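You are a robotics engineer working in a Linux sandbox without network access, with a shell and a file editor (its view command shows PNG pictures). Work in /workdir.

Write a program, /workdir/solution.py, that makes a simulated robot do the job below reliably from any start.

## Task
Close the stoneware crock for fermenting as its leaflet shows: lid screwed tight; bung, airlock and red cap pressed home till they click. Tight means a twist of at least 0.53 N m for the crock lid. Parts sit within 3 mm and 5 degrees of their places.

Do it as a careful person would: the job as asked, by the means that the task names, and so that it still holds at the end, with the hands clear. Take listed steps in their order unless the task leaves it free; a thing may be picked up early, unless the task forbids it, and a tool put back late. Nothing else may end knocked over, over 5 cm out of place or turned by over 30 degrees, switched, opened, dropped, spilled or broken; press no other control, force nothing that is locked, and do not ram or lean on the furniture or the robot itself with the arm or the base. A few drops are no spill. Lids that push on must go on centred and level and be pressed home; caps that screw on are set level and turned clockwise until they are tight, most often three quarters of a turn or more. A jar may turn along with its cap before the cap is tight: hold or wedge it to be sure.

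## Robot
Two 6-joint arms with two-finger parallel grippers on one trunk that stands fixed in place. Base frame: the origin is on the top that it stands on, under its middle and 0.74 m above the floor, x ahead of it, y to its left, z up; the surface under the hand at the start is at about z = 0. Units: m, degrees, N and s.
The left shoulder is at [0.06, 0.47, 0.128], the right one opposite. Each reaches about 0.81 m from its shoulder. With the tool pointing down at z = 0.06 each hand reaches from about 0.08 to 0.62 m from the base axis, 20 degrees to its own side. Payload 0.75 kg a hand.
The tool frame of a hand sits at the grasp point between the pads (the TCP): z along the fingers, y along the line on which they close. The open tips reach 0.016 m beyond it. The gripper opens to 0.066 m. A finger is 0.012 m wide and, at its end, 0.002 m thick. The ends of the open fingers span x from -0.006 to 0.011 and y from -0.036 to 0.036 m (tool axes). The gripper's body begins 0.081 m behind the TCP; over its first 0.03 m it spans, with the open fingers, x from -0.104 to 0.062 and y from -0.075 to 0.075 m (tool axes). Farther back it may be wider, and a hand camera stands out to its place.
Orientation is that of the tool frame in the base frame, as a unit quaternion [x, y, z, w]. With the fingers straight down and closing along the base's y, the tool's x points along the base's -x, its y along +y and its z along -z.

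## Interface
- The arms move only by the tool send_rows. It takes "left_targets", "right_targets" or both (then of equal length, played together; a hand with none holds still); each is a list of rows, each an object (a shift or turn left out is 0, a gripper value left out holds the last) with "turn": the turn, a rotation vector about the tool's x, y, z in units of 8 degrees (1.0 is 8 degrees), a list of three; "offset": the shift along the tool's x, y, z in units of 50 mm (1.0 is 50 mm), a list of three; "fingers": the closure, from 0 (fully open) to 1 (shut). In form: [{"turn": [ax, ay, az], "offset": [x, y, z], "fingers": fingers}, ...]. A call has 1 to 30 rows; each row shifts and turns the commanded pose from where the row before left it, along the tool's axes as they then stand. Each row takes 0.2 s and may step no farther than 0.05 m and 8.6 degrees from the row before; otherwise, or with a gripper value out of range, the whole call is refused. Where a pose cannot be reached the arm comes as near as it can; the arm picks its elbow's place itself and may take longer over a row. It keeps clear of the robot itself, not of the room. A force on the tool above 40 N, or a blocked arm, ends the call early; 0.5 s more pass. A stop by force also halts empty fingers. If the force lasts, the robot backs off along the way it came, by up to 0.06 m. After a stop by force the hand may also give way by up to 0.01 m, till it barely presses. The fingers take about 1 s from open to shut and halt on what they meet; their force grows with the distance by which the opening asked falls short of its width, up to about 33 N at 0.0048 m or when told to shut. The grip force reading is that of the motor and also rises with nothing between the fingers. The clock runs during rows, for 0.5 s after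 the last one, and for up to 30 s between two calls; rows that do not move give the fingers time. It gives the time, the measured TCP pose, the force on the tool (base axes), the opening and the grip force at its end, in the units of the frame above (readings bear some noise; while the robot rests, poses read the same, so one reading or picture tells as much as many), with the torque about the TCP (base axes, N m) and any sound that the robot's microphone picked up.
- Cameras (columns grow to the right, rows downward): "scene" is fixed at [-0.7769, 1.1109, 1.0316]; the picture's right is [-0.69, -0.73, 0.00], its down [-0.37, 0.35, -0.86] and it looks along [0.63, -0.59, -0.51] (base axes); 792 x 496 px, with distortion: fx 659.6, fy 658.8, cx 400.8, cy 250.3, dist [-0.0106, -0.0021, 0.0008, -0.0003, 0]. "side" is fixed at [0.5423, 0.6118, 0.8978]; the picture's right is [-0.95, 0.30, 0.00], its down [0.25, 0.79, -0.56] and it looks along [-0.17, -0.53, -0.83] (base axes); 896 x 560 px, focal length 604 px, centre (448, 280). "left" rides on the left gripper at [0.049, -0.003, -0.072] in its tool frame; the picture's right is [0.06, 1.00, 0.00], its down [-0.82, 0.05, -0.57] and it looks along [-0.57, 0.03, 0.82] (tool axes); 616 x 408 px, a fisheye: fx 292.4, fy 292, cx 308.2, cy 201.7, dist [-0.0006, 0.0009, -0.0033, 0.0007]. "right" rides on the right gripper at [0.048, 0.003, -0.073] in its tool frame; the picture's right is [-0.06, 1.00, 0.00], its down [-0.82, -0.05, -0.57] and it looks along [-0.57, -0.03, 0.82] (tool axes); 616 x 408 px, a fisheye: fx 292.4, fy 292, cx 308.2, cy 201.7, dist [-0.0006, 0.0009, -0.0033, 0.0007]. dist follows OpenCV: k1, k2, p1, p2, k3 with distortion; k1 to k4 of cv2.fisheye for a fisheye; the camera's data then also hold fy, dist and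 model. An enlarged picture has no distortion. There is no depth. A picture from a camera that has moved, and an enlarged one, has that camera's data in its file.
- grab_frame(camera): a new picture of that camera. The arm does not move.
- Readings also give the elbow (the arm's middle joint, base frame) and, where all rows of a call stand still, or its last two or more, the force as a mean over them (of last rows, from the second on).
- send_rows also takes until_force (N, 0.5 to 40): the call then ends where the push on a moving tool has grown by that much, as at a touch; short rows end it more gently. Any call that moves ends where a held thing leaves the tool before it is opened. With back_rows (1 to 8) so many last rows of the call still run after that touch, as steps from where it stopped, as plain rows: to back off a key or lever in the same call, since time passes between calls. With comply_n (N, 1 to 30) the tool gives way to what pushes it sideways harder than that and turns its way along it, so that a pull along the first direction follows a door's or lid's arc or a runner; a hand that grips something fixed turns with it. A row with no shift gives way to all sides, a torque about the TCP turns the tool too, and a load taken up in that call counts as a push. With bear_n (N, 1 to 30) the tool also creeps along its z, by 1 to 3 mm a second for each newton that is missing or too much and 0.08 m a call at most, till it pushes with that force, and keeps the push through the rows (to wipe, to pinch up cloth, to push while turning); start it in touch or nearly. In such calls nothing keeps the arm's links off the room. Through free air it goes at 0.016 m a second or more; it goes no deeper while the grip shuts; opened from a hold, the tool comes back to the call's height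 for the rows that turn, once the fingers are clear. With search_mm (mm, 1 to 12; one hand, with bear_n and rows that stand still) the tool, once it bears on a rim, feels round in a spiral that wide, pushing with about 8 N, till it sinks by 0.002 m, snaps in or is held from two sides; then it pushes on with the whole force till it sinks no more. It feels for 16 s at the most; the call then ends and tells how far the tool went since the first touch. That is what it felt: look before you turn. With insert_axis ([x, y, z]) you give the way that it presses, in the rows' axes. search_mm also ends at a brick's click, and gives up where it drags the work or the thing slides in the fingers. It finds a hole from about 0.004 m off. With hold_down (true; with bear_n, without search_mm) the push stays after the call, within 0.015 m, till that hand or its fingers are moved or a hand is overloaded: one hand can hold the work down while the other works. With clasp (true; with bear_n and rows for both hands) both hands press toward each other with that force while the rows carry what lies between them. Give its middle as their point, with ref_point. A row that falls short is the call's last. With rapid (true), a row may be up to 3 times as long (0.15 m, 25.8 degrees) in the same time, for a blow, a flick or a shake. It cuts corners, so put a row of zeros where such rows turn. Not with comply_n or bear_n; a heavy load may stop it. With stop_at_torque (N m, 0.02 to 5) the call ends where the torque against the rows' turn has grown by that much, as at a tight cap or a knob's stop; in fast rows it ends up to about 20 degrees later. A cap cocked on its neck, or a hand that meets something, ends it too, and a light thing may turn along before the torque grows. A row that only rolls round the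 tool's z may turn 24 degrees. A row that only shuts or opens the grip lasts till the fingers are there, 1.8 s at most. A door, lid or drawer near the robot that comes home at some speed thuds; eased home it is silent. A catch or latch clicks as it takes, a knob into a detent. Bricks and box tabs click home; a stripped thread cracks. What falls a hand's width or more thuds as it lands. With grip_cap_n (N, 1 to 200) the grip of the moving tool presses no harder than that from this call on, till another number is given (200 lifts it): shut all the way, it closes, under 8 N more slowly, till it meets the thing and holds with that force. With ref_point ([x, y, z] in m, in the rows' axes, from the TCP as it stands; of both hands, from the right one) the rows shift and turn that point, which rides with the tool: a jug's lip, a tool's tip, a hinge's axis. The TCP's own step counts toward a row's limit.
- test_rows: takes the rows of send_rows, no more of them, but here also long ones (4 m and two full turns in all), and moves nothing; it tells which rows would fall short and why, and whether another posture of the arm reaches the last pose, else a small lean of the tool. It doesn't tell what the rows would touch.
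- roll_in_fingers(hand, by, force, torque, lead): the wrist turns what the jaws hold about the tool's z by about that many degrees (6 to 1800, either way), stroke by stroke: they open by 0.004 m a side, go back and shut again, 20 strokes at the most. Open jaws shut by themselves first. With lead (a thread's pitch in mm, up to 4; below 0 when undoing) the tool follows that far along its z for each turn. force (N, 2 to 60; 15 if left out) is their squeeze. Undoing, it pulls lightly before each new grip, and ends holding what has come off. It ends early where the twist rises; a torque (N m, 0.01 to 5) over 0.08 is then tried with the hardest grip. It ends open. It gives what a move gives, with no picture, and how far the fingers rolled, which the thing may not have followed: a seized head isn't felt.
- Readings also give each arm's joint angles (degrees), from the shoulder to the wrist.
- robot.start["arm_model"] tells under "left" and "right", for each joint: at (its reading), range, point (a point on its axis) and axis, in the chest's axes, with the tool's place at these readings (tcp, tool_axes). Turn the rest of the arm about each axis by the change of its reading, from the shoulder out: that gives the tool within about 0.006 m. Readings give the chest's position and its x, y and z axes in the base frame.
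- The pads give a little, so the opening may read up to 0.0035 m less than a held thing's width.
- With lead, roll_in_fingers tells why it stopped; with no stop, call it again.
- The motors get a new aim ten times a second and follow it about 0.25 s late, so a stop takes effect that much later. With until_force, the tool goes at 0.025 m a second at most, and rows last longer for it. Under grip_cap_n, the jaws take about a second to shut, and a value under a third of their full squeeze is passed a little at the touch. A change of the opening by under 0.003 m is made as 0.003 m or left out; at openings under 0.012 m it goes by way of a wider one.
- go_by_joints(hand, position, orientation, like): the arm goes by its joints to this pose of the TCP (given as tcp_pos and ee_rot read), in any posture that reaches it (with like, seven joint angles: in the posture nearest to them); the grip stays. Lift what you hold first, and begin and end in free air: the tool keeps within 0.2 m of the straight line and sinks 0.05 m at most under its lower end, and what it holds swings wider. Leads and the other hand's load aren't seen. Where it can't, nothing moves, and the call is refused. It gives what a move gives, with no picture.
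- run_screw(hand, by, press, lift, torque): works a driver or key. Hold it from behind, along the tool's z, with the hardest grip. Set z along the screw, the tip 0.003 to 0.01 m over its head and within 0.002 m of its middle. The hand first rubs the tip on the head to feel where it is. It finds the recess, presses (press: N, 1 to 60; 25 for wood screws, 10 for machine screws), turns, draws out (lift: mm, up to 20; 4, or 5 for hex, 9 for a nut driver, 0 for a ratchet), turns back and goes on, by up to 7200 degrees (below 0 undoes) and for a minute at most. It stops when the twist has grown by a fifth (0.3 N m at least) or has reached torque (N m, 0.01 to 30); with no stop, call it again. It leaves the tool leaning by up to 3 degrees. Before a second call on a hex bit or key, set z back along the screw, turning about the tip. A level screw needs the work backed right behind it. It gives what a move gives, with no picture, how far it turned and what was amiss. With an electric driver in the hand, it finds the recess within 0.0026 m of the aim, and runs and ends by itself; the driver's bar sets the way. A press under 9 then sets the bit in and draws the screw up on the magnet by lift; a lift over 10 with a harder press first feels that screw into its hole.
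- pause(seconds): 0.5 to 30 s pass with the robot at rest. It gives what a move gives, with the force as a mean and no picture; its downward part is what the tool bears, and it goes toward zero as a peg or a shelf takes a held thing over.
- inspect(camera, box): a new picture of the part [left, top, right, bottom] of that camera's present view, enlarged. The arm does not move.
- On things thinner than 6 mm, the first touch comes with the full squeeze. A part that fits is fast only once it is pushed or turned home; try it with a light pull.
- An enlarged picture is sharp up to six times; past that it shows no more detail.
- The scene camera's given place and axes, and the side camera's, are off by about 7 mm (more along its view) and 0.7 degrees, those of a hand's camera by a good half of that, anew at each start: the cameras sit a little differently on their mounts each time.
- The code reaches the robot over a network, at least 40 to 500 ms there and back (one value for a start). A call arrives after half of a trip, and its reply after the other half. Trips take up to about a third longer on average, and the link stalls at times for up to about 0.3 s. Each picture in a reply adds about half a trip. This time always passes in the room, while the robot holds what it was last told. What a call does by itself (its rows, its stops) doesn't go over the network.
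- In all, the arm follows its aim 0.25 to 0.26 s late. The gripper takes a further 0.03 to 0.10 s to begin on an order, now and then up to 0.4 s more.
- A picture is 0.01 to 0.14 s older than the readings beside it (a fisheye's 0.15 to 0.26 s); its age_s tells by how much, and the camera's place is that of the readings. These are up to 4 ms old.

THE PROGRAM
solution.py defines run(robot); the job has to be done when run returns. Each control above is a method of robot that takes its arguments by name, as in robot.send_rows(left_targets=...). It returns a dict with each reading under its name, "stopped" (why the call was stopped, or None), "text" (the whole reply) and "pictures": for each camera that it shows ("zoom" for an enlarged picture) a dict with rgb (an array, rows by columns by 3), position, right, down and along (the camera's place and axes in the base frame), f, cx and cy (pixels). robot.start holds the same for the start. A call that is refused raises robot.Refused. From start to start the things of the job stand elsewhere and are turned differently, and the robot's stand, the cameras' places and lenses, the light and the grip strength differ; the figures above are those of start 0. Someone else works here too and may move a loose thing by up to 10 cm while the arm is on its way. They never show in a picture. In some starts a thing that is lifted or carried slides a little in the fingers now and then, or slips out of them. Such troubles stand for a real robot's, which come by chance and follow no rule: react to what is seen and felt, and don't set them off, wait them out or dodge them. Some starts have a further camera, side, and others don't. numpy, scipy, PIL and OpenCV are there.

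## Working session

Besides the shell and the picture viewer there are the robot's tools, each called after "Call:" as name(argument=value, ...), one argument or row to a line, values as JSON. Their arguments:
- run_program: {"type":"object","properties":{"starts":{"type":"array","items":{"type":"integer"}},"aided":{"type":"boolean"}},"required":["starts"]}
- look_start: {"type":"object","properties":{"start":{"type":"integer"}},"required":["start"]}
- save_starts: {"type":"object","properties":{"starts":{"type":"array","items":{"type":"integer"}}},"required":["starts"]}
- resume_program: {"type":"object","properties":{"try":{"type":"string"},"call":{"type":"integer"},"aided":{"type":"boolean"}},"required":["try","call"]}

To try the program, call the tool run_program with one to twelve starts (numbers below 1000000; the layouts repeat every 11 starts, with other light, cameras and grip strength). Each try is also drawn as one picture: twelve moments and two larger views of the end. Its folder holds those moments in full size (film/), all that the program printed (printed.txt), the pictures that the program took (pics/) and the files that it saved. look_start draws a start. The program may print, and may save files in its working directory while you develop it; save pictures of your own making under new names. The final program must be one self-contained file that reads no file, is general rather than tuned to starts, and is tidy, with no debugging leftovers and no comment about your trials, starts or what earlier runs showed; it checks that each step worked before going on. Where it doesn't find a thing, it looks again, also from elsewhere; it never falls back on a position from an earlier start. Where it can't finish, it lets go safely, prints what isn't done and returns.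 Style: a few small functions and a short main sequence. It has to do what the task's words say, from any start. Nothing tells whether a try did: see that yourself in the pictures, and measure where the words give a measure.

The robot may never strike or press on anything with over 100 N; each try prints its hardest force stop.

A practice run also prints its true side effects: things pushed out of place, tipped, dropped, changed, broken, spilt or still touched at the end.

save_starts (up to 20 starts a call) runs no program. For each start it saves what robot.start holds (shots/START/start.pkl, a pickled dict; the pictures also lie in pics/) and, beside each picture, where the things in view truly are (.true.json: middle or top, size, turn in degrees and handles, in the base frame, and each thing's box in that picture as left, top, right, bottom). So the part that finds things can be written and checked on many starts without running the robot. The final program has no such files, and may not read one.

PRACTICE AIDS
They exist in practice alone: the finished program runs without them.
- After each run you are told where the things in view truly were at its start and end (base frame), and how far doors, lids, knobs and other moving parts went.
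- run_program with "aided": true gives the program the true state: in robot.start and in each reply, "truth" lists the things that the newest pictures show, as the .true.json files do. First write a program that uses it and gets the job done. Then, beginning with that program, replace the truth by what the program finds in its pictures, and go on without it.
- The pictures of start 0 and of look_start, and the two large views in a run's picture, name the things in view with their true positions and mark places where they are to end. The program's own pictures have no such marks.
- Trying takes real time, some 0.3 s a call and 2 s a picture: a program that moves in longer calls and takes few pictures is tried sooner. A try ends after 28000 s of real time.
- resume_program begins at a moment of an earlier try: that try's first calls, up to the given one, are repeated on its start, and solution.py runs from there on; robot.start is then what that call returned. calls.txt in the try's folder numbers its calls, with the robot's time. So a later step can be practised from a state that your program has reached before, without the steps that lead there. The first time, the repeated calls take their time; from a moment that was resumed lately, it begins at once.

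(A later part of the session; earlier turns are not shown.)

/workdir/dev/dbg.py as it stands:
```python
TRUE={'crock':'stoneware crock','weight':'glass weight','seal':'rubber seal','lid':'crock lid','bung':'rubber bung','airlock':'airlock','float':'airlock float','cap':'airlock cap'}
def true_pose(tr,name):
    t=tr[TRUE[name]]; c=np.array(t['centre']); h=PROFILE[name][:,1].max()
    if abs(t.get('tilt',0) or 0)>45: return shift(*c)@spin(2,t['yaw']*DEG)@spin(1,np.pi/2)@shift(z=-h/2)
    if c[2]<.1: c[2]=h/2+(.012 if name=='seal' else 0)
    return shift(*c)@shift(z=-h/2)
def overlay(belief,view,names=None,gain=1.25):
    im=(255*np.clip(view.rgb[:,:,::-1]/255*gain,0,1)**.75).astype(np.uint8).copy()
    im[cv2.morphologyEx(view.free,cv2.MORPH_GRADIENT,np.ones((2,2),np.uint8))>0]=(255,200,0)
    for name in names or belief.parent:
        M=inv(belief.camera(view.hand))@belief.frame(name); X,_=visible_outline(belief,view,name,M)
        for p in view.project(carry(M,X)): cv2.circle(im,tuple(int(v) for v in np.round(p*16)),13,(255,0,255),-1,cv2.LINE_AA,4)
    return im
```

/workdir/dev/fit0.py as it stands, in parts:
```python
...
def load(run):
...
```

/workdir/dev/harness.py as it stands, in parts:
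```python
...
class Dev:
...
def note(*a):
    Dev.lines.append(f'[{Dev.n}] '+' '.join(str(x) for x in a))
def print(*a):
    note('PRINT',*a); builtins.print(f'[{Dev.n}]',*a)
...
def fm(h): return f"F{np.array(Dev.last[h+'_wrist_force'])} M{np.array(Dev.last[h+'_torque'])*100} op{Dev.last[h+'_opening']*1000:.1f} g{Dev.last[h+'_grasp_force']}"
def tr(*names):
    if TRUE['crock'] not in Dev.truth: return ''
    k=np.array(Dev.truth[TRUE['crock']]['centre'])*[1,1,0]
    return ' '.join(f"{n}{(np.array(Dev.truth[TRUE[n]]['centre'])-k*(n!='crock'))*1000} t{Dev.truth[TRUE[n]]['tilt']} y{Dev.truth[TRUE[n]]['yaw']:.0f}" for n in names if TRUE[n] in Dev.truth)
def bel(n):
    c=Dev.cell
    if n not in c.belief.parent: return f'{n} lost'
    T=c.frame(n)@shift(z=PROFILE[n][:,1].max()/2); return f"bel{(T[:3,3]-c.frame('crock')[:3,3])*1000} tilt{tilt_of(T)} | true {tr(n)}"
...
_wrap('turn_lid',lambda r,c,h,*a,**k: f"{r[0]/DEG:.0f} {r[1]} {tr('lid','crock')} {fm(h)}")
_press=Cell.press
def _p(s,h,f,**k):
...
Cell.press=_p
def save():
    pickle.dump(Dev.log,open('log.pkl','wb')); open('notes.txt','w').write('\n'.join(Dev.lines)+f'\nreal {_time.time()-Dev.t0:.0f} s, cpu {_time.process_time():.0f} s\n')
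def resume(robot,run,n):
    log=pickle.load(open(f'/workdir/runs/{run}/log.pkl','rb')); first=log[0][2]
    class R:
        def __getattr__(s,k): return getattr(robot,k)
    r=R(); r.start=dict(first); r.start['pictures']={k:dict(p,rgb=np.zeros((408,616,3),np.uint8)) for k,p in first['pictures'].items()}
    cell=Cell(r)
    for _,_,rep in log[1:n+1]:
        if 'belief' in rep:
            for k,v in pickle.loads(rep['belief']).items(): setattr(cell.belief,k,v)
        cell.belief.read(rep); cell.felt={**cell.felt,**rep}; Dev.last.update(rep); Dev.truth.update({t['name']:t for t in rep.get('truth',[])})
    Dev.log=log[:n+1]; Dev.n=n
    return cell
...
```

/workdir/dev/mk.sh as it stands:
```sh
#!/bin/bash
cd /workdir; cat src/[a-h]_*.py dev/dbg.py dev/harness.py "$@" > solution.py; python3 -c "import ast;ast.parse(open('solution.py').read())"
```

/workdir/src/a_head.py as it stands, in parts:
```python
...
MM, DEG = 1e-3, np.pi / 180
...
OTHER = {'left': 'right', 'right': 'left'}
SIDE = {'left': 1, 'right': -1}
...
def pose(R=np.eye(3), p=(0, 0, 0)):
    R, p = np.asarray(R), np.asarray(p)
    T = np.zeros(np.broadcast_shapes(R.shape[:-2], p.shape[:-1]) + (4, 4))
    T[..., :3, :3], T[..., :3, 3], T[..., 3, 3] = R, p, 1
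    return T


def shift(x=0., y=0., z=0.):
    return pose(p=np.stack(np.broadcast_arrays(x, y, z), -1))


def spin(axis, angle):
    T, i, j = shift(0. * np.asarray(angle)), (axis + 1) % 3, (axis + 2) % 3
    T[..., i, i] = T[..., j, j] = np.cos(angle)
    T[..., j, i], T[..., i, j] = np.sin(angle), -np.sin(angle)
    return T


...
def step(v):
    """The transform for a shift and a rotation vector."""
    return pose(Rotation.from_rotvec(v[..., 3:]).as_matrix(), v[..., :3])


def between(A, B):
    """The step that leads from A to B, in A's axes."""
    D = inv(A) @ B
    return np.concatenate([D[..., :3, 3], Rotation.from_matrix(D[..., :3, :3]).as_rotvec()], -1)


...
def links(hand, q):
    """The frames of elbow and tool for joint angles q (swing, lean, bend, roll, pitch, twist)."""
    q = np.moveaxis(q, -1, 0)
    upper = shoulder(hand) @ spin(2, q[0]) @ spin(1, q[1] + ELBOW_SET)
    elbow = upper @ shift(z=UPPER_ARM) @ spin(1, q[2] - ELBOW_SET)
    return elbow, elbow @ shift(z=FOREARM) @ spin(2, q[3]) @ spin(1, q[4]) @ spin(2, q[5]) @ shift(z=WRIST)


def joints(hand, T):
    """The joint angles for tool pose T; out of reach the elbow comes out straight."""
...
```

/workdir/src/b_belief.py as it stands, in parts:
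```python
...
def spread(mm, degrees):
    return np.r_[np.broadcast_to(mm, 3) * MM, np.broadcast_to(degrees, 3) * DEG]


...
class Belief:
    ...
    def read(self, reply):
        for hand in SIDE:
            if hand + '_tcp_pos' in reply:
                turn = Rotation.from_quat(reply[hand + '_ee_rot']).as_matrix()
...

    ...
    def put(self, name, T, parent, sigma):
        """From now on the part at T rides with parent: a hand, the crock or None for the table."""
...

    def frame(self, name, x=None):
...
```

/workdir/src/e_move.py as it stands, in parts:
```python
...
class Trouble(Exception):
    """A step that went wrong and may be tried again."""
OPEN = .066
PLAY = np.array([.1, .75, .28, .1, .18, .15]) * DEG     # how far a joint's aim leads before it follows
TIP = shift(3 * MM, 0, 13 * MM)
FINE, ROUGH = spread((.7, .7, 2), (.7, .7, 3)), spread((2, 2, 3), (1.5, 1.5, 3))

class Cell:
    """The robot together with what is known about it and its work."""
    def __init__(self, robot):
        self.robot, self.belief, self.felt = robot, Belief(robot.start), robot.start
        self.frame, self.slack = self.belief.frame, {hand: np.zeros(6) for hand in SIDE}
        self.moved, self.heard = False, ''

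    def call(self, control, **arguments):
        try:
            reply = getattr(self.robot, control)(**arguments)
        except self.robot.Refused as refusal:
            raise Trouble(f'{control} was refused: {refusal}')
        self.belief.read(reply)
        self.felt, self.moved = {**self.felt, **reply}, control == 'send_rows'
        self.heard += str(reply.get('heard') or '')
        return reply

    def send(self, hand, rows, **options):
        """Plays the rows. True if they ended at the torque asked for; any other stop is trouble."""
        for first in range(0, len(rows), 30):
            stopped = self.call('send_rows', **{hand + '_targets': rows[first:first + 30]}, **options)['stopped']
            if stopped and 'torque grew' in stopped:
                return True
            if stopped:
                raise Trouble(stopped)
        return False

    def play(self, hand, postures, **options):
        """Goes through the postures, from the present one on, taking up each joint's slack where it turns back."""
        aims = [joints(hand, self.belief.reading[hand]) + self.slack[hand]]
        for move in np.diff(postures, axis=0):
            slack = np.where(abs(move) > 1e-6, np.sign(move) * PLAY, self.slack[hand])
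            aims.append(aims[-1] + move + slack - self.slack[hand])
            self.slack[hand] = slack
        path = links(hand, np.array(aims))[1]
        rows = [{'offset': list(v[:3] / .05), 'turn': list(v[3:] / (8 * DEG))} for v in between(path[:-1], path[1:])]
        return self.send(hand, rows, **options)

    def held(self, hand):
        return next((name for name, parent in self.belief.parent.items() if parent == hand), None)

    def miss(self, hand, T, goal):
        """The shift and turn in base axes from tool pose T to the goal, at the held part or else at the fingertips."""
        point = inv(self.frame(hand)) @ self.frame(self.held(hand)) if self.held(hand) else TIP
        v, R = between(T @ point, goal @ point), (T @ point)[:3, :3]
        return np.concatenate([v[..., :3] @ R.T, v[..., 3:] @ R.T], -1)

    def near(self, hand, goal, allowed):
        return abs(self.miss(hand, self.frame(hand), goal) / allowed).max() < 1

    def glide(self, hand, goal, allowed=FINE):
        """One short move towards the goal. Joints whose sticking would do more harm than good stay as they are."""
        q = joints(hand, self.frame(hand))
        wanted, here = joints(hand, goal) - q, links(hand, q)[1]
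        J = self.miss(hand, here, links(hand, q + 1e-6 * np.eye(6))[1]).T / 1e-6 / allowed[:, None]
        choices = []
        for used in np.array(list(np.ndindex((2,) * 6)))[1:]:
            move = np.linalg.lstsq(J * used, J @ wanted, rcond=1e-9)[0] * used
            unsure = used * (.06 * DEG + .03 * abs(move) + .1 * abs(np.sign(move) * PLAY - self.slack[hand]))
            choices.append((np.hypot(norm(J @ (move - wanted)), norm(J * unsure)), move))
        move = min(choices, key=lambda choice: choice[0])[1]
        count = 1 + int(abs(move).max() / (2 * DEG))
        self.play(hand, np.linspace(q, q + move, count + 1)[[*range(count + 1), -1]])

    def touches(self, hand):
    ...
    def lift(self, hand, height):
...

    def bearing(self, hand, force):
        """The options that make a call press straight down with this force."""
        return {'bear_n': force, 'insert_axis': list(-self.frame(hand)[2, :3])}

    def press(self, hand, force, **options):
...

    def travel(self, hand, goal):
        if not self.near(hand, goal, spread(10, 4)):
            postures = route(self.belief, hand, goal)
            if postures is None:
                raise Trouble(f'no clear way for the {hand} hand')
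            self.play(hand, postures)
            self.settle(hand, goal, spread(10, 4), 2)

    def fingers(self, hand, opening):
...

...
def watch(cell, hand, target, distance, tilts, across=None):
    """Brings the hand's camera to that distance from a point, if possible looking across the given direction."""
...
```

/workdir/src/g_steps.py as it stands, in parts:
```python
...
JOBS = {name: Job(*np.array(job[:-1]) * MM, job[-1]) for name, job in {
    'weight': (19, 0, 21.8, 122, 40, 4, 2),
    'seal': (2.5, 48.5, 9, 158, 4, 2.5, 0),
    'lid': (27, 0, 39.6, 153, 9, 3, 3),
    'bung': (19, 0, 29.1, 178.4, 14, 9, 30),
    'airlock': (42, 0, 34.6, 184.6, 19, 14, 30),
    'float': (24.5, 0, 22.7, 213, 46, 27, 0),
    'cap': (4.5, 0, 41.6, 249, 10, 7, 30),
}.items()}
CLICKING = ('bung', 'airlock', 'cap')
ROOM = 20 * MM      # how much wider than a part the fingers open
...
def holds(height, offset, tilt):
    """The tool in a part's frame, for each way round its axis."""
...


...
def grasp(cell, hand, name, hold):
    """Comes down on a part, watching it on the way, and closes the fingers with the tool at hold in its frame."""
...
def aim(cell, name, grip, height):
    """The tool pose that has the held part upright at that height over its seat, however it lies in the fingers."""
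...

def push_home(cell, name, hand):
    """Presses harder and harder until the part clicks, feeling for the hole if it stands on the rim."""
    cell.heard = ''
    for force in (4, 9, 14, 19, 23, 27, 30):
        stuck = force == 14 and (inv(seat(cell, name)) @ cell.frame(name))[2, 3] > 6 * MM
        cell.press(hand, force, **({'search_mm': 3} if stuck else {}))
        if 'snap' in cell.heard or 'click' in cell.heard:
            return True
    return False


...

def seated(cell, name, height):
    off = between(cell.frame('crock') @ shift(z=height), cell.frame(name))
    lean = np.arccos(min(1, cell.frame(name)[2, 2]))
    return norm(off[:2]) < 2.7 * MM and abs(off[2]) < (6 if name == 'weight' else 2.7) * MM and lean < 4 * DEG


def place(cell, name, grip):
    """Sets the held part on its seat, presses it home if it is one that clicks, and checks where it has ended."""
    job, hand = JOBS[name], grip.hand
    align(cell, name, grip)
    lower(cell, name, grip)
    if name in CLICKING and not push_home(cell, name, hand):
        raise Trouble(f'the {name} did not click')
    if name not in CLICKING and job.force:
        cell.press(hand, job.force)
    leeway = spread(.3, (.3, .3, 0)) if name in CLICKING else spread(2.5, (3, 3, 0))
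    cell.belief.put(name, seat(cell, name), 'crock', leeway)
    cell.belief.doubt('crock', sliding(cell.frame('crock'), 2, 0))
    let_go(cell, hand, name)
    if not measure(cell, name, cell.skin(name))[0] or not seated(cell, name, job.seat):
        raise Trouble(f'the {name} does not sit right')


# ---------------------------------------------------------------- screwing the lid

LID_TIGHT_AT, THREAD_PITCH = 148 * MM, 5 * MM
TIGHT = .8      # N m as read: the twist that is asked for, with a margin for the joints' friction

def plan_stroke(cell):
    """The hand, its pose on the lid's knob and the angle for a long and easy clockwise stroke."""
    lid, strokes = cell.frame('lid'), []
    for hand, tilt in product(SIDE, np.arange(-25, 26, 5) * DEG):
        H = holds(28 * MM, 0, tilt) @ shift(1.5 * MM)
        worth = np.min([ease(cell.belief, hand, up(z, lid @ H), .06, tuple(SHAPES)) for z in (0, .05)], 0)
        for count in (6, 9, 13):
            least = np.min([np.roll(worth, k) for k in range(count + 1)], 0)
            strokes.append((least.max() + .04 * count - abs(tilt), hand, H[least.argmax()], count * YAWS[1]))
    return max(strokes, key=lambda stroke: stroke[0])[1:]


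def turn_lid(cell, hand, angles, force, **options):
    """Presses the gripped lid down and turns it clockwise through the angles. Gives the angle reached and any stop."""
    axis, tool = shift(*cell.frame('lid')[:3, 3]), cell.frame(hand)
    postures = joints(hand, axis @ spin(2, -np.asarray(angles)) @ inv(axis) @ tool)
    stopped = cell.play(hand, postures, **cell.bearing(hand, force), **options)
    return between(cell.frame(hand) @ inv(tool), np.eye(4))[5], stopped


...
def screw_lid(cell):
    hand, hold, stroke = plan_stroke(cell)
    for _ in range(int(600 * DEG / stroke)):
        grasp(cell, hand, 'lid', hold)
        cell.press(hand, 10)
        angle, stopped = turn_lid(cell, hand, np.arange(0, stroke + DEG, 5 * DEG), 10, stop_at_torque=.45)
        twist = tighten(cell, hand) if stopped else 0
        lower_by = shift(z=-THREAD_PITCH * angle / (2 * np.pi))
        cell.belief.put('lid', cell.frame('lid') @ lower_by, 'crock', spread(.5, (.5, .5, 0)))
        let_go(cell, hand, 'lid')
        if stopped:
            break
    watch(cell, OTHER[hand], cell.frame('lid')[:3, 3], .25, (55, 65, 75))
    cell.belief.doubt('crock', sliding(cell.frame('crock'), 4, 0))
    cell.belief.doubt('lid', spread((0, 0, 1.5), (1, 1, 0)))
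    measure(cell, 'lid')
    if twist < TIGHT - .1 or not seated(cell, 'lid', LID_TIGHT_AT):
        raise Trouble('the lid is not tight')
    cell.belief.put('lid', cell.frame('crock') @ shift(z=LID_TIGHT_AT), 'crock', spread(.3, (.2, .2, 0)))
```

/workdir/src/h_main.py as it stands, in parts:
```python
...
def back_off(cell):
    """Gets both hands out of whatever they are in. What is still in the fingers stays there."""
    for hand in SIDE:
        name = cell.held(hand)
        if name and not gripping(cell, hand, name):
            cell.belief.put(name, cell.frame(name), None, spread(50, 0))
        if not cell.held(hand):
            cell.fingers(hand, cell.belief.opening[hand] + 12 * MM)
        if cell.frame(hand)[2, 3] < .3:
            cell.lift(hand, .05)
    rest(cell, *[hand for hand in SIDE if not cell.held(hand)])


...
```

```bash
cd /workdir; ls runs/019_start1 | grep -v '^o[0-9]' ; sed -n 325,345p runs/019_start1/calls.txt | cut -c1-260; python3 - <<'E'
import pickle,numpy as np
log=pickle.load(open('runs/019_start1/log.pkl','rb'))
for i in list(range(332,343))+list(range(432,443)):
    c,kw,r=log[i]
    t={x['name']:x for x in r.get('truth',[])}
    print(i,c,{k:v for k,v in kw.items() if 'targets' not in k},r.get('heard'),[ (k[-8:],t[k]['centre'],t[k]['tilt']) for k in t if k in('airlock','rubber bung','airlock cap')], r.get('right_tcp_pos'), r.get('right_opening'))
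print(log[335][2]['text'][:1500])
print(log[337][2]['text'][:600])
print(log[441][2]['truth'])
E
```

```text
calls.txt
film
film.png
log.pkl
notes.txt
pics
printed.txt
solution.py
325 542.7 s send_rows
326 543.8 s pause
327 544.0 s inspect
328 544.6 s inspect
329 546.0 s send_rows
330 547.1 s send_rows
331 548.2 s send_rows
332 549.2 s send_rows
333 551.2 s send_rows
334 553.3 s send_rows
335 555.4 s send_rows
336 557.4 s send_rows
337 559.1 s send_rows
338 561.3 s send_rows
339 562.3 s send_rows
340 563.5 s pause
341 563.6 s inspect
342 564.2 s inspect
343 570.0 s send_rows
344 574.8 s send_rows
345 578.0 s send_rows
332 send_rows {} None [('ber bung', [0.272, 0.029, 0.191], 0), ('airlock', [0.271, 0.028, 0.238], 1), ('lock cap', [0.23, -0.314, 0.006], 0)] [0.276, 0.0123, 0.2587] 0.0328
333 send_rows {'bear_n': 4, 'insert_axis': [np.float64(0.8284692024828629), np.float64(0.005179453692192453), np.float64(0.5600106729312038)]} None [('ber bung', [0.272, 0.029, 0.191], 0), ('airlock', [0.272, 0.028, 0.225], 2), ('lock cap', [0.23, -0.314, 0.006], 0)] [0.276, 0.0122, 0.2458] 0.0328
334 send_rows {'bear_n': 9, 'insert_axis': [np.float64(0.8394602994712861), np.float64(0.015934953765677173), np.float64(0.5431873368001724)]} None [('ber bung', [0.272, 0.029, 0.191], 0), ('airlock', [0.272, 0.027, 0.223], 3), ('lock cap', [0.23, -0.314, 0.006], 0)] [0.276, 0.012, 0.2444] 0.0328
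335 send_rows {'bear_n': 14, 'insert_axis': [np.float64(0.8508434930862147), np.float64(0.016827284737290372), np.float64(0.5251496860526709)]} snap [('ber bung', [0.272, 0.029, 0.191], 0), ('airlock', [0.272, 0.027, 0.223], 3), ('lock cap', [0.23, -0.314, 0.006], 0)] [0.2756, 0.0118, 0.2436] 0.0328
336 send_rows {'bear_n': 1, 'insert_axis': [np.float64(0.8618425817593853), np.float64(0.022533336154944125), np.float64(0.5066750566468075)]} None [('ber bung', [0.272, 0.027, 0.192], 1), ('airlock', [0.271, 0.026, 0.223], 2), ('lock cap', [0.23, -0.314, 0.006], 0)] [0.2752, 0.0113, 0.2438] 0.0328
337 send_rows {} pop [('ber bung', [0.272, 0.028, 0.192], 0), ('airlock', [0.272, 0.028, 0.223], 0), ('lock cap', [0.23, -0.314, 0.006], 0)] [0.2759, 0.0112, 0.2446] 0.0548
338 send_rows {} None [('ber bung', [0.272, 0.028, 0.192], 0), ('airlock', [0.272, 0.028, 0.223], 0), ('lock cap', [0.23, -0.314, 0.006], 0)] [0.2776, 0.0117, 0.2784] 0.0548
339 send_rows {} None [('ber bung', [0.272, 0.028, 0.192], 0), ('airlock', [0.272, 0.028, 0.223], 0), ('lock cap', [0.23, -0.314, 0.006], 0)] [0.276, 0.0121, 0.2924] 0.0548
340 pause {'seconds': 0.5} None [('ber bung', [0.272, 0.028, 0.192], 0), ('airlock', [0.272, 0.028, 0.223], 0), ('lock cap', [0.23, -0.314, 0.006], 0)] [0.2759, 0.012, 0.2929] 0.0548
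341 inspect {'camera': 'left', 'box': [250, 55, 369, 174]} None [('ber bung', [0.272, 0.028, 0.192], 0), ('airlock', [0.272, 0.028, 0.223], 0), ('lock cap', [0.23, -0.314, 0.006], 0)] None None
342 inspect {'camera': 'right', 'box': [195, 0, 412, 217]} None [('ber bung', [0.272, 0.028, 0.192], 0), ('airlock', [0.272, 0.028, 0.223], 0), ('lock cap', [0.23, -0.314, 0.006], 0)] None None
432 send_rows {} None [('ber bung', [0.272, 0.028, 0.192], 0), ('airlock', [0.272, 0.028, 0.223], 0), ('lock cap', [0.272, 0.029, 0.264], 1)] [0.2775, 0.0185, 0.2786] 0.0405
433 send_rows {} None [('ber bung', [0.272, 0.028, 0.192], 0), ('airlock', [0.272, 0.028, 0.223], 0), ('lock cap', [0.273, 0.028, 0.263], 1)] [0.2777, 0.0177, 0.2778] 0.0405
434 send_rows {'bear_n': 4, 'insert_axis': [np.float64(0.47727682487515055), np.float64(0.012697930408806238), np.float64(0.8786612515642349)]} None [('ber bung', [0.273, 0.029, 0.192], 1), ('airlock', [0.273, 0.029, 0.223], 1), ('lock cap', [0.273, 0.03, 0.258], 1)] [0.2784, 0.019, 0.2727] 0.0405
435 send_rows {'bear_n': 9, 'insert_axis': [np.float64(0.48773506275226264), np.float64(0.01359521376200679), np.float64(0.872885833729023)]} snap [('ber bung', [0.273, 0.029, 0.192], 0), ('airlock', [0.273, 0.029, 0.223], 0), ('lock cap', [0.272, 0.029, 0.257], 1)] [0.2776, 0.0186, 0.2714] 0.0405
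436 send_rows {'bear_n': 1, 'insert_axis': [np.float64(0.49774785680302536), np.float64(0.011720183661214668), np.float64(0.8672425890965817)]} None [('ber bung', [0.272, 0.028, 0.192], 0), ('airlock', [0.272, 0.028, 0.223], 1), ('lock cap', [0.272, 0.028, 0.257], 1)] [0.2773, 0.0179, 0.2717] 0.0405
437 send_rows {} None [('ber bung', [0.273, 0.028, 0.192], 0), ('airlock', [0.273, 0.028, 0.223], 0), ('lock cap', [0.273, 0.028, 0.257], 0)] [0.2775, 0.0179, 0.2718] 0.0615
438 send_rows {} None [('ber bung', [0.273, 0.028, 0.192], 0), ('airlock', [0.273, 0.028, 0.223], 0), ('lock cap', [0.273, 0.028, 0.257], 0)] [0.2773, 0.0166, 0.3228] 0.0615
439 pause {'seconds': 0.5} None [('ber bung', [0.273, 0.028, 0.192], 0), ('airlock', [0.273, 0.028, 0.223], 0), ('lock cap', [0.273, 0.028, 0.257], 0)] [0.2773, 0.0166, 0.3231] 0.0615
440 inspect {'camera': 'left', 'box': [259, 32, 363, 136]} None [('ber bung', [0.273, 0.028, 0.192], 0), ('airlock', [0.273, 0.028, 0.223], 0), ('lock cap', [0.273, 0.028, 0.257], 0)] None None
441 inspect {'camera': 'right', 'box': [243, 0, 372, 128]} None [('ber bung', [0.273, 0.028, 0.192], 0), ('airlock', [0.273, 0.028, 0.223], 0), ('lock cap', [0.273, 0.028, 0.257], 0)] None None
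442 send_rows {} None [('ber bung', [0.273, 0.028, 0.192], 0), ('airlock', [0.273, 0.028, 0.223], 0), ('lock cap', [0.273, 0.028, 0.257], 0)] [0.2778, 0.0169, 0.3234] 0.0615
t: 555.4
left_tcp_pos: [0.1615, 0.0824, 0.3239]
left_ee_rot: [0.156, 0.936, -0.057, 0.311]
left_wrist_force: [0.4, -3.2, 0.2]
left_mean force: [0.02, -2.95, 0.17]
left_torque: [0.06, 0.05, 0.01]
left_opening: 0.0659
left_grasp_force: 0.1
left_joint angles: [91.8, -1.4, 0.0, 80.9, -34.8, 87.9, 70.2]
left_elbow: [0.058, 0.4178, 0.4291]
right_tcp_pos: [0.2756, 0.0118, 0.2436]
right_ee_rot: [-0.603, 0.624, 0.353, 0.35]
right_wrist_force: [2.6, 6.3, 14.3]
right_mean force: [3.7, 4.0, 14.21]
right_torque: [-0.19, 0.28, 0.21]
right_opening: 0.0328
right_grasp_force: 33.1
right_joint angles: [55.5, 5.1, 0.0, 99.7, 57.1, 34.7, -69.4]
right_elbow: [0.1091, -0.399, 0.4221]
right joints allow a turn about the tool's z of: [240.0, -100.0]
chest position: [-0.0, 0.0, 0.128]
chest axes: [[1.0, 0.0, 0.0001], [0.0, 1.0, 0.0], [-0.0001, 0.0, 1.0]]
heard: snap
t: 559.1
left_tcp_pos: [0.1616, 0.0824, 0.3244]
left_ee_rot: [0.156, 0.936, -0.057, 0.311]
left_wrist_force: [1.4, -2.8, 0.6]
left_mean force: [0.0, -2.64, 0.6]
left_torque: [0.04, 0.04, 0.0]
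left_opening: 0.0659
left_grasp_force: 0.1
left_joint angles: [91.8, -1.4, 0.0, 80.9, -34.8, 87.9, 70.2]
left_elbow: [0.058, 0.4178, 0.4291]
right_tcp_pos: [0.2759, 0.0112, 0.2446]
right_ee_rot: [-0.604, 0.63, 0.348, 0.343]
right_wrist_force: [-0.2, 1.9, 0.9]
right_mean force: [0.09, 0.63, 0.58]
right_torque: [-0.01, -0.07, -0.07]
right_opening: 0.0548
right_grasp_force: 0.0
right_joint angles: [55.6, 5.1
[{'name': 'stoneware crock', 'centre': [0.272, 0.028, 0.081], 'size': [0.16, 0.16, 0.162], 'yaw': 15.0, 'tilt': 0, 'foot_top_z': [0.0, 0.162]}, {'name': 'glass weight', 'centre': [0.272, 0.03, 0.139], 'size': [0.074, 0.074, 0.034], 'yaw': -125.0, 'tilt': 0, 'foot_top_z': [0.122, 0.156]}, {'name': 'rubber seal', 'centre': [0.273, 0.029, 0.161], 'size': [0.106, 0.106, 0.006], 'yaw': -124.0, 'tilt': 0, 'foot_top_z': [0.158, 0.164]}, {'name': 'airlock float', 'centre': [0.272, 0.029, 0.229], 'size': [0.023, 0.023, 0.03], 'yaw': -146.0, 'tilt': 0, 'foot_top_z': [0.214, 0.244]}, {'name': 'crock lid', 'centre': [0.272, 0.028, 0.17], 'size': [0.119, 0.119, 0.044], 'yaw': -27.0, 'tilt': 0, 'foot_top_z': [0.148, 0.192]}, {'name': 'rubber bung', 'centre': [0.273, 0.028, 0.192], 'size': [0.029, 0.029, 0.026], 'yaw': -171.0, 'tilt': 0, 'foot_top_z': [0.179, 0.205]}, {'name': 'airlock', 'centre': [0.273, 0.028, 0.223], 'size': [0.035, 0.035, 0.074], 'yaw': -92.0, 'tilt': 0, 'foot_top_z': [0.186, 0.26]}, {'name': 'airlock cap', 'centre': [0.273, 0.028, 0.257], 'size': [0.042, 0.042, 0.012], 'yaw': 78.0, 'tilt': 0, 'foot_top_z': [0.251, 0.263]}, {'name': 'airlock holder', 'centre': [0.25, -0.18, 0.013], 'size': [0.13, 0.05, 0.026], 'yaw': -90.0, 'tilt': 0, 'foot_top_z': [0.0, 0.026]}, {'name': 'seal rest', 'centre': [0.382, 0.207, 0.006], 'size': [0.062, 0.125, 0.012], 'yaw': -103.0, 'tilt':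 0, 'foot_top_z': [0.0, 0.012]}]
```

View /workdir/runs/019_start1/film.png

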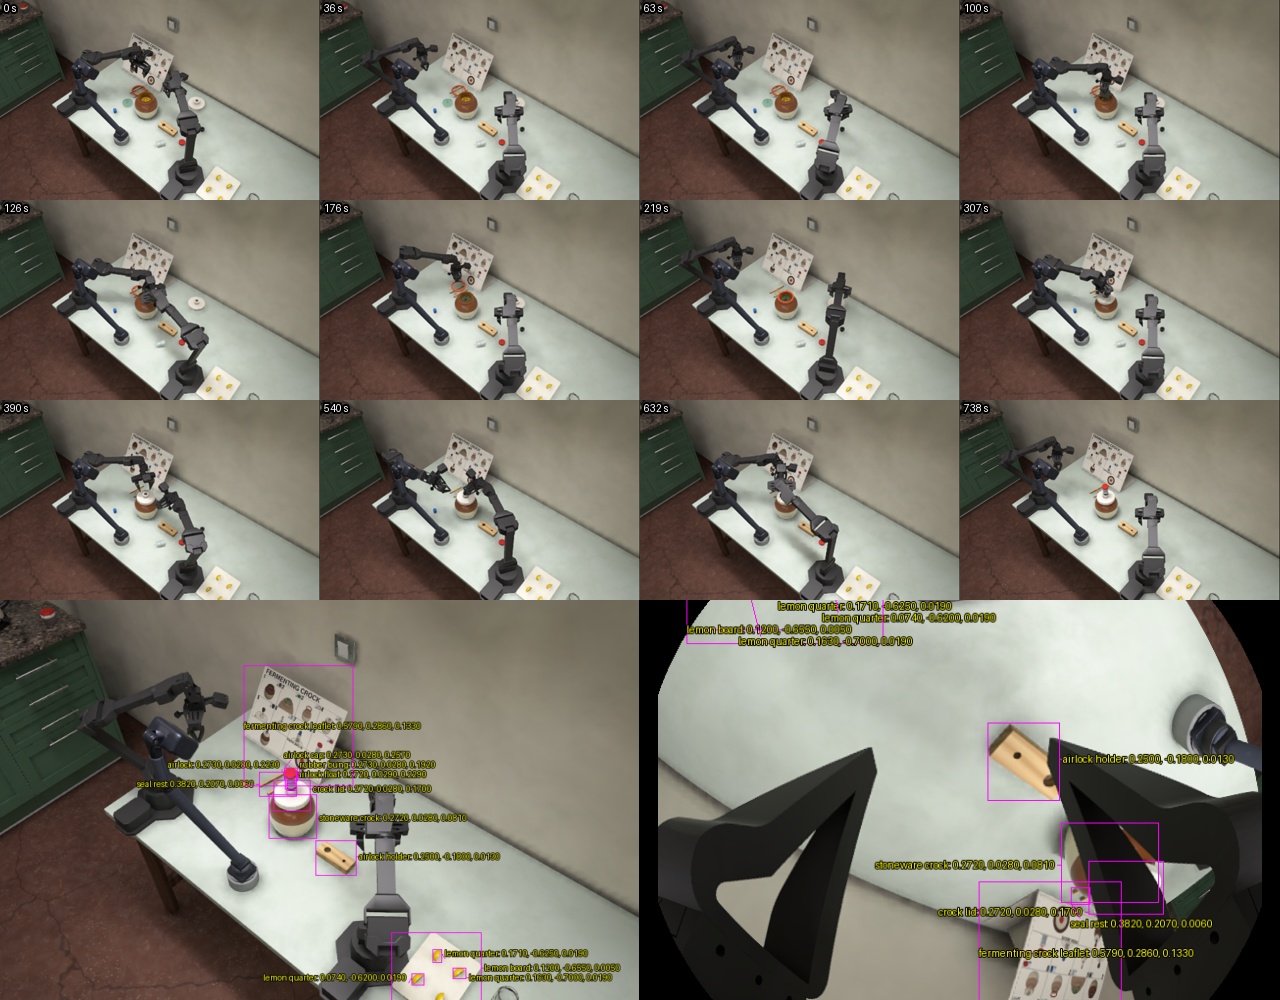

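```bash
cd /workdir/dev; cat core.py; cat > k1.py <<'E'
exec(open('core.py').read())
import pickle
np.set_printoptions(suppress=True,linewidth=170,precision=3)
def rd(r,h): return pose(Rotation.from_quat(r[h+'_ee_rot']).as_matrix(), r[h+'_tcp_pos'])
def jac(h,q):
    T=links(h,q)[1]; v=between(T,links(h,q+1e-6*np.eye(6))[1])/1e-6; R=T[:3,:3]
    return np.c_[v[:,:3]@R.T,v[:,3:]@R.T].T
D=[];
for run in ('019_start1','019_start4'):
    log=pickle.load(open(f'../runs/{run}/log.pkl','rb'))
    for h in SIDE:
        cmd=rd(log[0][2],h); prev=None
        for c,kw,r in log[1:]:
            if c!='send_rows' or h+'_targets' not in kw: continue
            if 'bear_n' in kw or r['stopped']: cmd=None
            if cmd is None: continue
            for row in kw[h+'_targets']:
                cmd=cmd@step(np.r_[np.array(row.get('offset',[0,0,0]))*.05,np.array(row.get('turn',[0,0,0]))*8*DEG])
            q=joints(h,rd(r,h)); lead=joints(h,cmd)-q
            W=np.r_[r[h+'_wrist_force'],r[h+'_torque']]
            D.append((q,lead,W,jac(h,q)))
lead=np.array([d[1] for d in D]); tau=np.array([d[3].T@d[2] for d in D]); tf=np.array([d[3][:3].T@d[2][:3] for d in D]); tm=tau-tf
print(len(D)); print('lead deg',lead.mean(0)/DEG,lead.std(0)/DEG); print('tau',tau.std(0),'force part',tf.std(0),'moment part',tm.std(0))
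for j in range(6):
    print(j,'corr',np.corrcoef(lead[:,j],tau[:,j])[0,1].round(2),np.corrcoef(lead[:,j],tf[:,j])[0,1].round(2),np.corrcoef(lead[:,j],tm[:,j])[0,1].round(2),'k',np.polyfit(lead[:,j],tf[:,j],1),np.polyfit(lead[:,j],tm[:,j],1))
for d in D[5:25]: print(d[1]/DEG, d[2], d[3].T@d[2])
E
python3 k1.py
```

```text
import glob,sys,pickle,time,json
sys.path.insert(0,'/workdir/dev')
for f in sorted(glob.glob('/workdir/src/[a-h]_*.py'))+['/workdir/dev/dbg.py']: exec(compile(open(f).read(),f,'exec'))
from mont import mont
np.set_printoptions(suppress=True,linewidth=170,precision=2)
135
lead deg [-0.004 -0.39   0.126 -0.011 -0.216 -0.042] [0.342 1.011 0.514 0.365 0.401 0.394]
tau [0.306 1.198 2.311 0.142 1.546 0.028] force part [0.309 1.316 2.407 0.136 1.616 0.   ] moment part [0.036 0.209 0.209 0.06  0.21  0.028]
0 corr -0.02 -0.01 -0.07 k [-0.582  0.013] [-0.426 -0.002]
1 corr -0.17 -0.13 -0.12 k [-9.938 -0.057] [-1.412  0.059]
2 corr -0.64 -0.65 0.38 k [-174.544   -0.306] [8.915 0.049]
3 corr -0.19 -0.17 -0.06 k [-3.674  0.02 ] [-0.589  0.002]
4 corr -0.01 0.08 -0.66 k [17.543 -0.514] [-19.721  -0.006]
5 corr -0.18 0.01 -0.18 k [ 0. -0.] [-0.751 -0.001]
[-0.821 -0.261 -0.673  0.243  0.558  0.051] [ 0.8   0.7  -4.6  -0.02 -0.15  0.04] [ 0.22   0.689  1.129  0.343 -0.204 -0.033]
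[-0.227  1.102  0.302 -0.24  -0.295  0.224] [ 1.1  -0.3   3.4   0.14  0.05  0.02] [ 0.241 -0.842 -1.133  0.112 -0.084 -0.029]
[-0.851  0.092 -0.64   0.314  0.139 -1.084] [ 0.8   0.   -5.5  -0.13 -0.11  0.  ] [ 0.087  0.854  1.307  0.136 -0.322  0.015]
[-0.672  0.197 -0.448  0.145  0.057 -0.687] [ 1.3  -1.   -3.   -0.13 -0.09  0.05] [ 0.066  0.632  0.517  0.007 -0.494 -0.037]
[-0.611  0.881  0.5    0.015 -0.193 -0.708] [ 1.5  -1.    3.9   0.2   0.11 -0.07] [ 0.154 -1.159 -1.362  0.098 -0.086  0.05 ]
[-0.132  0.824  0.529 -0.123 -0.15  -0.287] [ 0.4  -0.9   2.5   0.15  0.17  0.01] [-0.044 -0.676 -0.747 -0.116  0.044 -0.023]
[ 0.151  0.87   0.673 -0.089 -0.488 -0.183] [ 0.6  -1.4   3.1   0.17  0.09 -0.06] [-0.152 -0.965 -1.106 -0.041 -0.084  0.047]
[ 0.102  1.079  0.436  0.051 -0.267 -0.213] [-0.5  -1.    3.7   0.15  0.09 -0.04] [-0.363 -1.103 -0.887 -0.164  0.101  0.029]
[ 0.121  0.986  0.372  0.045 -0.261  0.139] [ 0.2  -0.1   3.7  -0.14 -0.1  -0.02] [ 0.017 -1.418 -1.108 -0.01  -0.19   0.031]
[-0.08  -1.135 -0.239 -0.068 -0.333 -0.217] [-0.6   0.2  -8.2  -0.1  -0.16  0.02] [-0.108  2.546  2.084  0.086 -0.151 -0.011]
[ 0.007  0.162  0.091 -0.237 -0.214  0.464] [-7.4  12.3  -7.9  -0.13 -0.09  0.02] [-0.583  2.279  4.025 -0.063  2.624 -0.009]
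[ 0.173  0.206  0.092 -0.249 -0.066  0.262] [-5.    7.9  -4.6  -0.15 -0.14  0.06] [-0.411  1.299  2.434 -0.027  1.568 -0.05 ]
[ 0.116  0.501 -0.229 -0.323  0.181  0.115] [-1.1   3.2  -2.4  -0.12 -0.11  0.  ] [0.209 0.743 0.997 0.172 0.468 0.009]
[ 0.14   0.5   -0.228 -0.223  0.148  0.356] [-2.6   5.6  -3.1  -0.1  -0.14  0.03] [ 0.096  0.898  1.62   0.181  1.008 -0.025]
[ 0.132  0.446 -0.118 -0.263 -0.054  0.095] [-4.    6.6  -3.9  -0.18 -0.08  0.03] [-0.289  1.174  2.04  -0.048  1.236 -0.013]
[ 0.102  0.479 -0.187 -0.513  0.088 -0.123] [-0.7  -0.1  -0.1   0.15  0.03  0.  ] [-0.327  0.179  0.211 -0.083  0.189 -0.017]
[ 0.166  0.551 -0.199 -0.247  0.203 -0.057] [-2.9   6.4  -3.   -0.2  -0.14  0.01] [0.111 0.775 1.657 0.152 1.074 0.007]
[ 0.137  0.204  0.014 -0.155 -0.205  0.462] [-7.1  13.2  -7.1  -0.2  -0.04  0.03] [-0.222  2.345  4.048  0.016  2.57  -0.006]
[ 0.15   0.054  0.61  -0.466 -0.509  0.271] [ 1.3  -4.1   3.3   0.18  0.05 -0.01] [-0.326 -1.19  -1.385 -0.155 -0.566 -0.01 ]
[ 0.149  0.11  -0.109 -0.352  0.091 -0.255] [ 2.6  -5.6   2.6   0.13  0.01 -0.01] [-0.076 -0.818 -1.584 -0.047 -1.023 -0.008]
```

```bash
cd /workdir/dev; cat > k2.py <<'E'
exec(open('core.py').read())
import pickle
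from scipy.optimize import least_squares
np.set_printoptions(suppress=True,linewidth=170,precision=2)
def rd(r,h): return pose(Rotation.from_quat(r[h+'_ee_rot']).as_matrix(), r[h+'_tcp_pos'])
def jac(h,q):
    T=links(h,q)[1]; v=between(T,links(h,q+1e-6*np.eye(6))[1])/1e-6; R=T[:3,:3]
    return np.c_[v[:,:3]@R.T,v[:,3:]@R.T].T
D=[]
for f in sorted(glob.glob('../runs/*/log.pkl')):
    try: log=pickle.load(open(f,'rb'))
    except Exception: continue
    seq=[]
    for e in log[1:]:
        try: c,kw,r=e
        except Exception: break
        h='left' if 'left_targets' in kw else 'right'
        if c=='send_rows' and 'bear_n' in kw and not any(kw[h+'_targets']) and not r['stopped'] and 'search_mm' not in kw and (not seq or kw['bear_n']>seq[-1][1]):
            seq.append((h,kw['bear_n'],r))
        else:
            if len(seq)>2:
                h,a,b=seq[0][0],seq[0][2],seq[-1][2]
                A,B=rd(a,h),rd(b,h); v=between(A,B); v=np.r_[A[:3,:3]@v[:3],A[:3,:3]@v[3:]]
                W=np.r_[np.array(b[h+'_wrist_force'])-a[h+'_wrist_force'],np.array(b[h+'_torque'])-a[h+'_torque']]
                key=tuple(np.round(W,2))
                if key not in [d[0] for d in D]: D.append((key,f[8:-8],jac(h,joints(h,A)),W,v,seq[-1][1]-seq[0][1],np.degrees(np.arccos(-A[2,2]))))
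            seq=[]
def pred(k,d): return d[2]@((d[2].T@d[3])/k)
k0=np.array([43,265,227,10.4,37,10.4])
for d in D: print(d[1],f'tilt {d[6]:.0f} dF',d[5],'W',d[3],'moved',d[4]/spread(1,1),'pred',pred(k0,d)/spread(1,1))
def res(p): return np.r_[np.concatenate([((pred(k0*np.exp(p),d)-d[4])/spread(3,.5))[[0,1,3,4,5]] for d in D]),p]
s=least_squares(res,np.zeros(6),loss='soft_l1'); print(k0*np.exp(s.x))
for d in D: print('moved',d[4]/spread(1,1),'pred',pred(k0*np.exp(s.x),d)/spread(1,1))
E
python3 k2.py
```

```text
015_start0 tilt 27 dF 25 W [-4.5  -5.1  23.1  -0.03  0.47  0.08] moved [ 0.2   1.5  -1.3   4.08 -2.27  0.21] pred [-9.67 11.54 42.89  6.15 -1.16  0.43]
016_start0 tilt 70 dF 15 W [-0.7  -6.1  11.2   0.16  0.02  0.29] moved [  1.2    0.9  -14.9   -0.88  -2.08  -0.14] pred [ -8.15 -18.88  51.89   0.46 -11.22  -5.17]
017_start0 tilt 37 dF 25 W [-10.8  -13.4   25.9   -0.18   0.09  -0.08] moved [  8.2    2.8  -70.7    5.42  -3.49   0.51] pred [-14.84   7.38  51.8    6.27  -1.47   0.91]
019_start1 tilt 19 dF 15 W [-0.3  -0.8   9.8   0.11  0.05  0.  ] moved [-1.   -1.1  -2.    3.87 -1.7  -0.09] pred [-0.29  4.03 17.47  2.94 -0.54 -0.15]
019_start1 tilt 57 dF 10 W [-2.   -0.7  11.3  -0.14  0.26  0.01] moved [-0.4  -0.4  -2.2   2.6  -0.43 -0.63] pred [-13.88  12.14  30.99   5.82   4.99  -1.27]
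[520.09 262.98 204.89  71.56 142.56  21.82]
moved [ 0.2   1.5  -1.3   4.08 -2.27  0.21] pred [ 0.05  3.04 43.62  4.64 -2.58 -0.13]
moved [  1.2    0.9  -14.9   -0.88  -2.08  -0.14] pred [ 0.11 -2.15 22.32 -1.8  -2.1  -0.75]
moved [  8.2    2.8  -70.7    5.42  -3.49   0.51] pred [-2.79 -0.96 52.98  5.18 -3.09 -0.01]
moved [-1.   -1.1  -2.    3.87 -1.7  -0.09] pred [ 0.44  1.69 17.4   2.21 -0.87 -0.07]
moved [-0.4  -0.4  -2.2   2.6  -0.43 -0.63] pred [-0.79  2.32 22.22  2.61 -0.17 -0.49]
```

```bash
cd /workdir; python3 - <<'E'
import re
p='src/e_move.py'; s=open(p).read()
s=s.replace("""PLAY = np.array([.1, .75, .28, .1, .18, .15]) * DEG     # how far a joint's aim leads before it follows
""","""PLAY = np.array([.1, .75, .28, .1, .18, .15]) * DEG     # how far a joint's aim leads before it follows
STIFFNESS = np.array([100, 260, 210, 60, 100, 15])      # N m per radian that it leads beyond that
""")
s=s.replace("""        self.frame, self.slack = self.belief.frame, {hand: np.zeros(6) for hand in SIDE}
        self.moved, self.heard = False, ''
""","""        self.frame, self.moved, self.clicks = self.belief.frame, False, 0
        self.slack, self.strain = ({hand: np.zeros(6) for hand in SIDE} for _ in range(2))
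""")
s=s.replace("""        self.heard += str(reply.get('heard') or '')
""","""        heard = str(reply.get('heard'))
        self.clicks += heard.count('snap') + heard.count('click') - heard.count('pop')
""")
a=s.index("    def send(self"); b=s.index("    def held(self")
s=s[:a]+'''    def send(self, hand, rows, **options):
        """Plays the rows. True if they ended at the torque asked for; any other stop is trouble."""
        for first in range(0, len(rows), 30):
            stopped = self.call('send_rows', **{hand + '_targets': rows[first:first + 30]}, **options)['stopped']
            if stopped:
                self.strain[hand] = np.zeros(6)
                if 'torque grew' in stopped:
                    return True
                raise Trouble(stopped)
        return False

    def follow(self, hand, moves, pace, **options):
        """Moves the joints' aims by one move after the other, and by at most pace in a row."""
        aims = [joints(hand, self.belief.reading[hand]) + self.slack[hand] + self.strain[hand]]
        for move in moves:
            v = between(*links(hand, np.array([aims[-1], aims[-1] + move]))[1])
            count = 1 + int(max(abs(move).max() / pace, norm(v[:3]) / .046, norm(v[3:]) / (8 * DEG)))
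            aims += list(np.linspace(aims[-1], aims[-1] + move, count + 1)[1:])
        path = links(hand, np.array(aims))[1]
        rows = [{'offset': list(v[:3] / .05), 'turn': list(v[3:] / (8 * DEG))} for v in between(path[:-1], path[1:])]
        return self.send(hand, rows + [{}], **options)

    def play(self, hand, postures, pace):
        """Goes through the postures, from the present one on, taking up each joint's slack where it turns back."""
        moves, slack = np.diff(postures, axis=0), self.slack[hand]
        for move in moves:
            slack, before = np.where(abs(move) > 1e-6, np.sign(move) * PLAY, slack), slack
            move += slack - before
        self.follow(hand, moves, pace)
        self.slack[hand] = slack

    def push(self, hand, path, force, pace=.6 * DEG, **options):
        """Follows the tool poses in touch with the work, and bears down harder by force without tilting the tool."""
        q = joints(hand, np.array([self.frame(hand), *path]))
        lever = self.miss(hand, path[-1], links(hand, q[-1] + 1e-6 * np.eye(6))[1])[:, 2] / 1e-6
        moves = np.diff(q, axis=0) - force * lever / STIFFNESS / len(path)
        stopped = self.follow(hand, moves, pace, **options)
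        if not stopped:
            self.strain[hand] += q[0] + moves.sum(0) - joints(hand, self.frame(hand))
        return stopped

    def relax(self, hand):
        if self.strain[hand].any():
            self.follow(hand, [-self.strain[hand]], DEG)
            self.strain[hand] = np.zeros(6)

'''+s[b:]
s=s.replace("""        count = 1 + int(abs(move).max() / (2 * DEG))
        self.play(hand, np.linspace(q, q + move, count + 1)[[*range(count + 1), -1]])
""","""        self.play(hand, [q, q + move], 2 * DEG)
""")
s=s.replace("self.play(hand, postures)\n","self.play(hand, postures, 8 * DEG)\n")
a=s.index("    def bearing(self"); b=s.index("    def travel(self")
s=s[:a]+s[b:]
open(p,'w').write(s)

p='src/g_steps.py'; s=open(p).read()
a=s.index("def push_home("); b=s.index("def seated(")
s=s[:a]+'''def bear_down(cell, hand, force, enough=lambda: False):
    """Presses harder and harder, keeping the tool as it is turned, up to that force."""
    turned = cell.frame(hand)[:3, :3]
    for _ in range(3 + force // 3):
        missing = force - cell.felt[hand + '_wrist_force'][2]
        if enough() or missing < 1 or norm(cell.felt[hand + '_wrist_force']) > 35:
            break
        cell.push(hand, [pose(turned, cell.frame(hand)[:3, 3])], min(missing, 5))


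def let_go(cell, hand, name):
    cell.relax(hand)
    cell.fingers(hand, JOBS[name].width + ROOM)
    cell.lift(hand, .055)


'''+s[b:]
s=s.replace("""    if name in CLICKING and not push_home(cell, name, hand):
        raise Trouble(f'the {name} did not click')
    if name not in CLICKING and job.force:
        cell.press(hand, job.force)
""","""    if job.force:
        cell.push(hand, [aim(cell, name, grip, 0)], 2)
    if name in CLICKING:
        bear_down(cell, hand, job.force, lambda: cell.clicks > CLICKING.index(name))
        if cell.clicks <= CLICKING.index(name):
            raise Trouble(f'the {name} did not click')
""")
s=s.replace("""        raise Trouble(f'the {name} does not sit right')
""","""        raise Trouble(f'the {name} does not sit right')
    if name in CLICKING and cell.clicks <= CLICKING.index(name):
        raise Trouble(f'the {name} came loose')
""")
s=s.replace("""    'bung': (19, 0, 29.1, 178.4, 14, 9, 30),
    'airlock': (42, 0, 34.6, 184.6, 19, 14, 30),
    'float': (24.5, 0, 22.7, 213, 46, 27, 0),
    'cap': (4.5, 0, 41.6, 249, 10, 7, 30),""","""    'bung': (19, 0, 29.1, 178.4, 14, 9, 33),
    'airlock': (42, 0, 34.6, 185, 19, 14, 33),
    'float': (24.5, 0, 22.7, 213.5, 46, 27, 0),
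    'cap': (4.5, 0, 41.6, 250, 10, 7, 33),""")
a=s.index("def turn_lid("); b=s.index("    watch(cell, OTHER[hand], cell.frame('lid')")
s=s[:a]+'''def turn_lid(cell, hand, angle, **options):
    """Turns the gripped lid clockwise. Gives the angle reached and whether the torque ended the turn."""
    axis, tool = shift(*cell.frame('lid')[:3, 3]), cell.frame(hand)
    path = axis @ spin(2, -np.linspace(0, angle, 2 + int(angle / (5 * DEG)))[1:]) @ inv(axis) @ tool
    stopped = cell.push(hand, path, 0, 8 * DEG, **options)
    return between(cell.frame(hand) @ inv(tool), np.eye(4))[5], stopped


def tighten(cell, hand):
    """Bears down, so that the crock stands fast, and turns on by small steps until the twist is there."""
    bear_down(cell, hand, 20)
    twist = 0
    for _ in range(20):
        turn_lid(cell, hand, 2 * DEG)
        twist = max(twist, cell.felt[hand + '_torque'][2])
        if twist >= TIGHT:
            break
    return twist


def screw_lid(cell):
    hand, hold, stroke = plan_stroke(cell)
    for _ in range(int(600 * DEG / stroke)):
        grasp(cell, hand, 'lid', hold)
        bear_down(cell, hand, 11)
        angle, stopped = turn_lid(cell, hand, stroke, stop_at_torque=.4)
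        twist = tighten(cell, hand) if stopped else 0
        lower_by = shift(z=-THREAD_PITCH * angle / (2 * np.pi))
        cell.belief.put('lid', cell.frame('lid') @ lower_by, 'crock', spread(.5, (.5, .5, 0)))
        let_go(cell, hand, 'lid')
        if stopped:
            break
'''+s[b:]
s=s.replace("holds(28 * MM, 0, tilt)","holds(24 * MM, 0, tilt)").replace("TIGHT = .8 ","TIGHT = .75 ")
open(p,'w').write(s)

p='src/h_main.py'; s=open(p).read()
s=s.replace("""        name = cell.held(hand)
""","""        cell.relax(hand)
        name = cell.held(hand)
""")
open(p,'w').write(s)

p='dev/harness.py'; s=open(p).read()
a=s.index("_press=Cell.press"); b=s.index("def save()")
s=s[:a]+'''_push=Cell.push
def _p(s,h,path,f,*a,**k):
    r=_push(s,h,path,f,*a,**k); n=s.held(h)
    if f: note(f'push {f:.0f}',bel(n) if n else f'tool{s.miss(h,path[-1],s.frame(h))/spread(1,1)}',fm(h),tr('crock')[-22:])
    return r
Cell.push=_p
_relax=Cell.relax
def _r(s,h):
    w=s.strain[h]/DEG; _relax(s,h); n=s.held(h)
    if w.any(): note('relax',w,bel(n) if n else '',fm(h))
Cell.relax=_r
'''+s[b:]
s=s.replace("        cell.belief.read(rep); cell.felt","        hd=str(rep.get('heard')); cell.clicks+=hd.count('snap')-hd.count('pop'); cell.belief.read(rep); cell.felt")
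open(p,'w').write(s)
E
grep -n "def glide" -A14 src/e_move.py | tail -5; dev/mk.sh
```

```text
103-        move = min(choices, key=lambda choice: choice[0])[1]
104-        self.play(hand, [q, q + move], 2 * DEG)
105-
106-    def touches(self, hand):
107-        """Whether the hand bears on something with more than its joints' friction can feign."""
```

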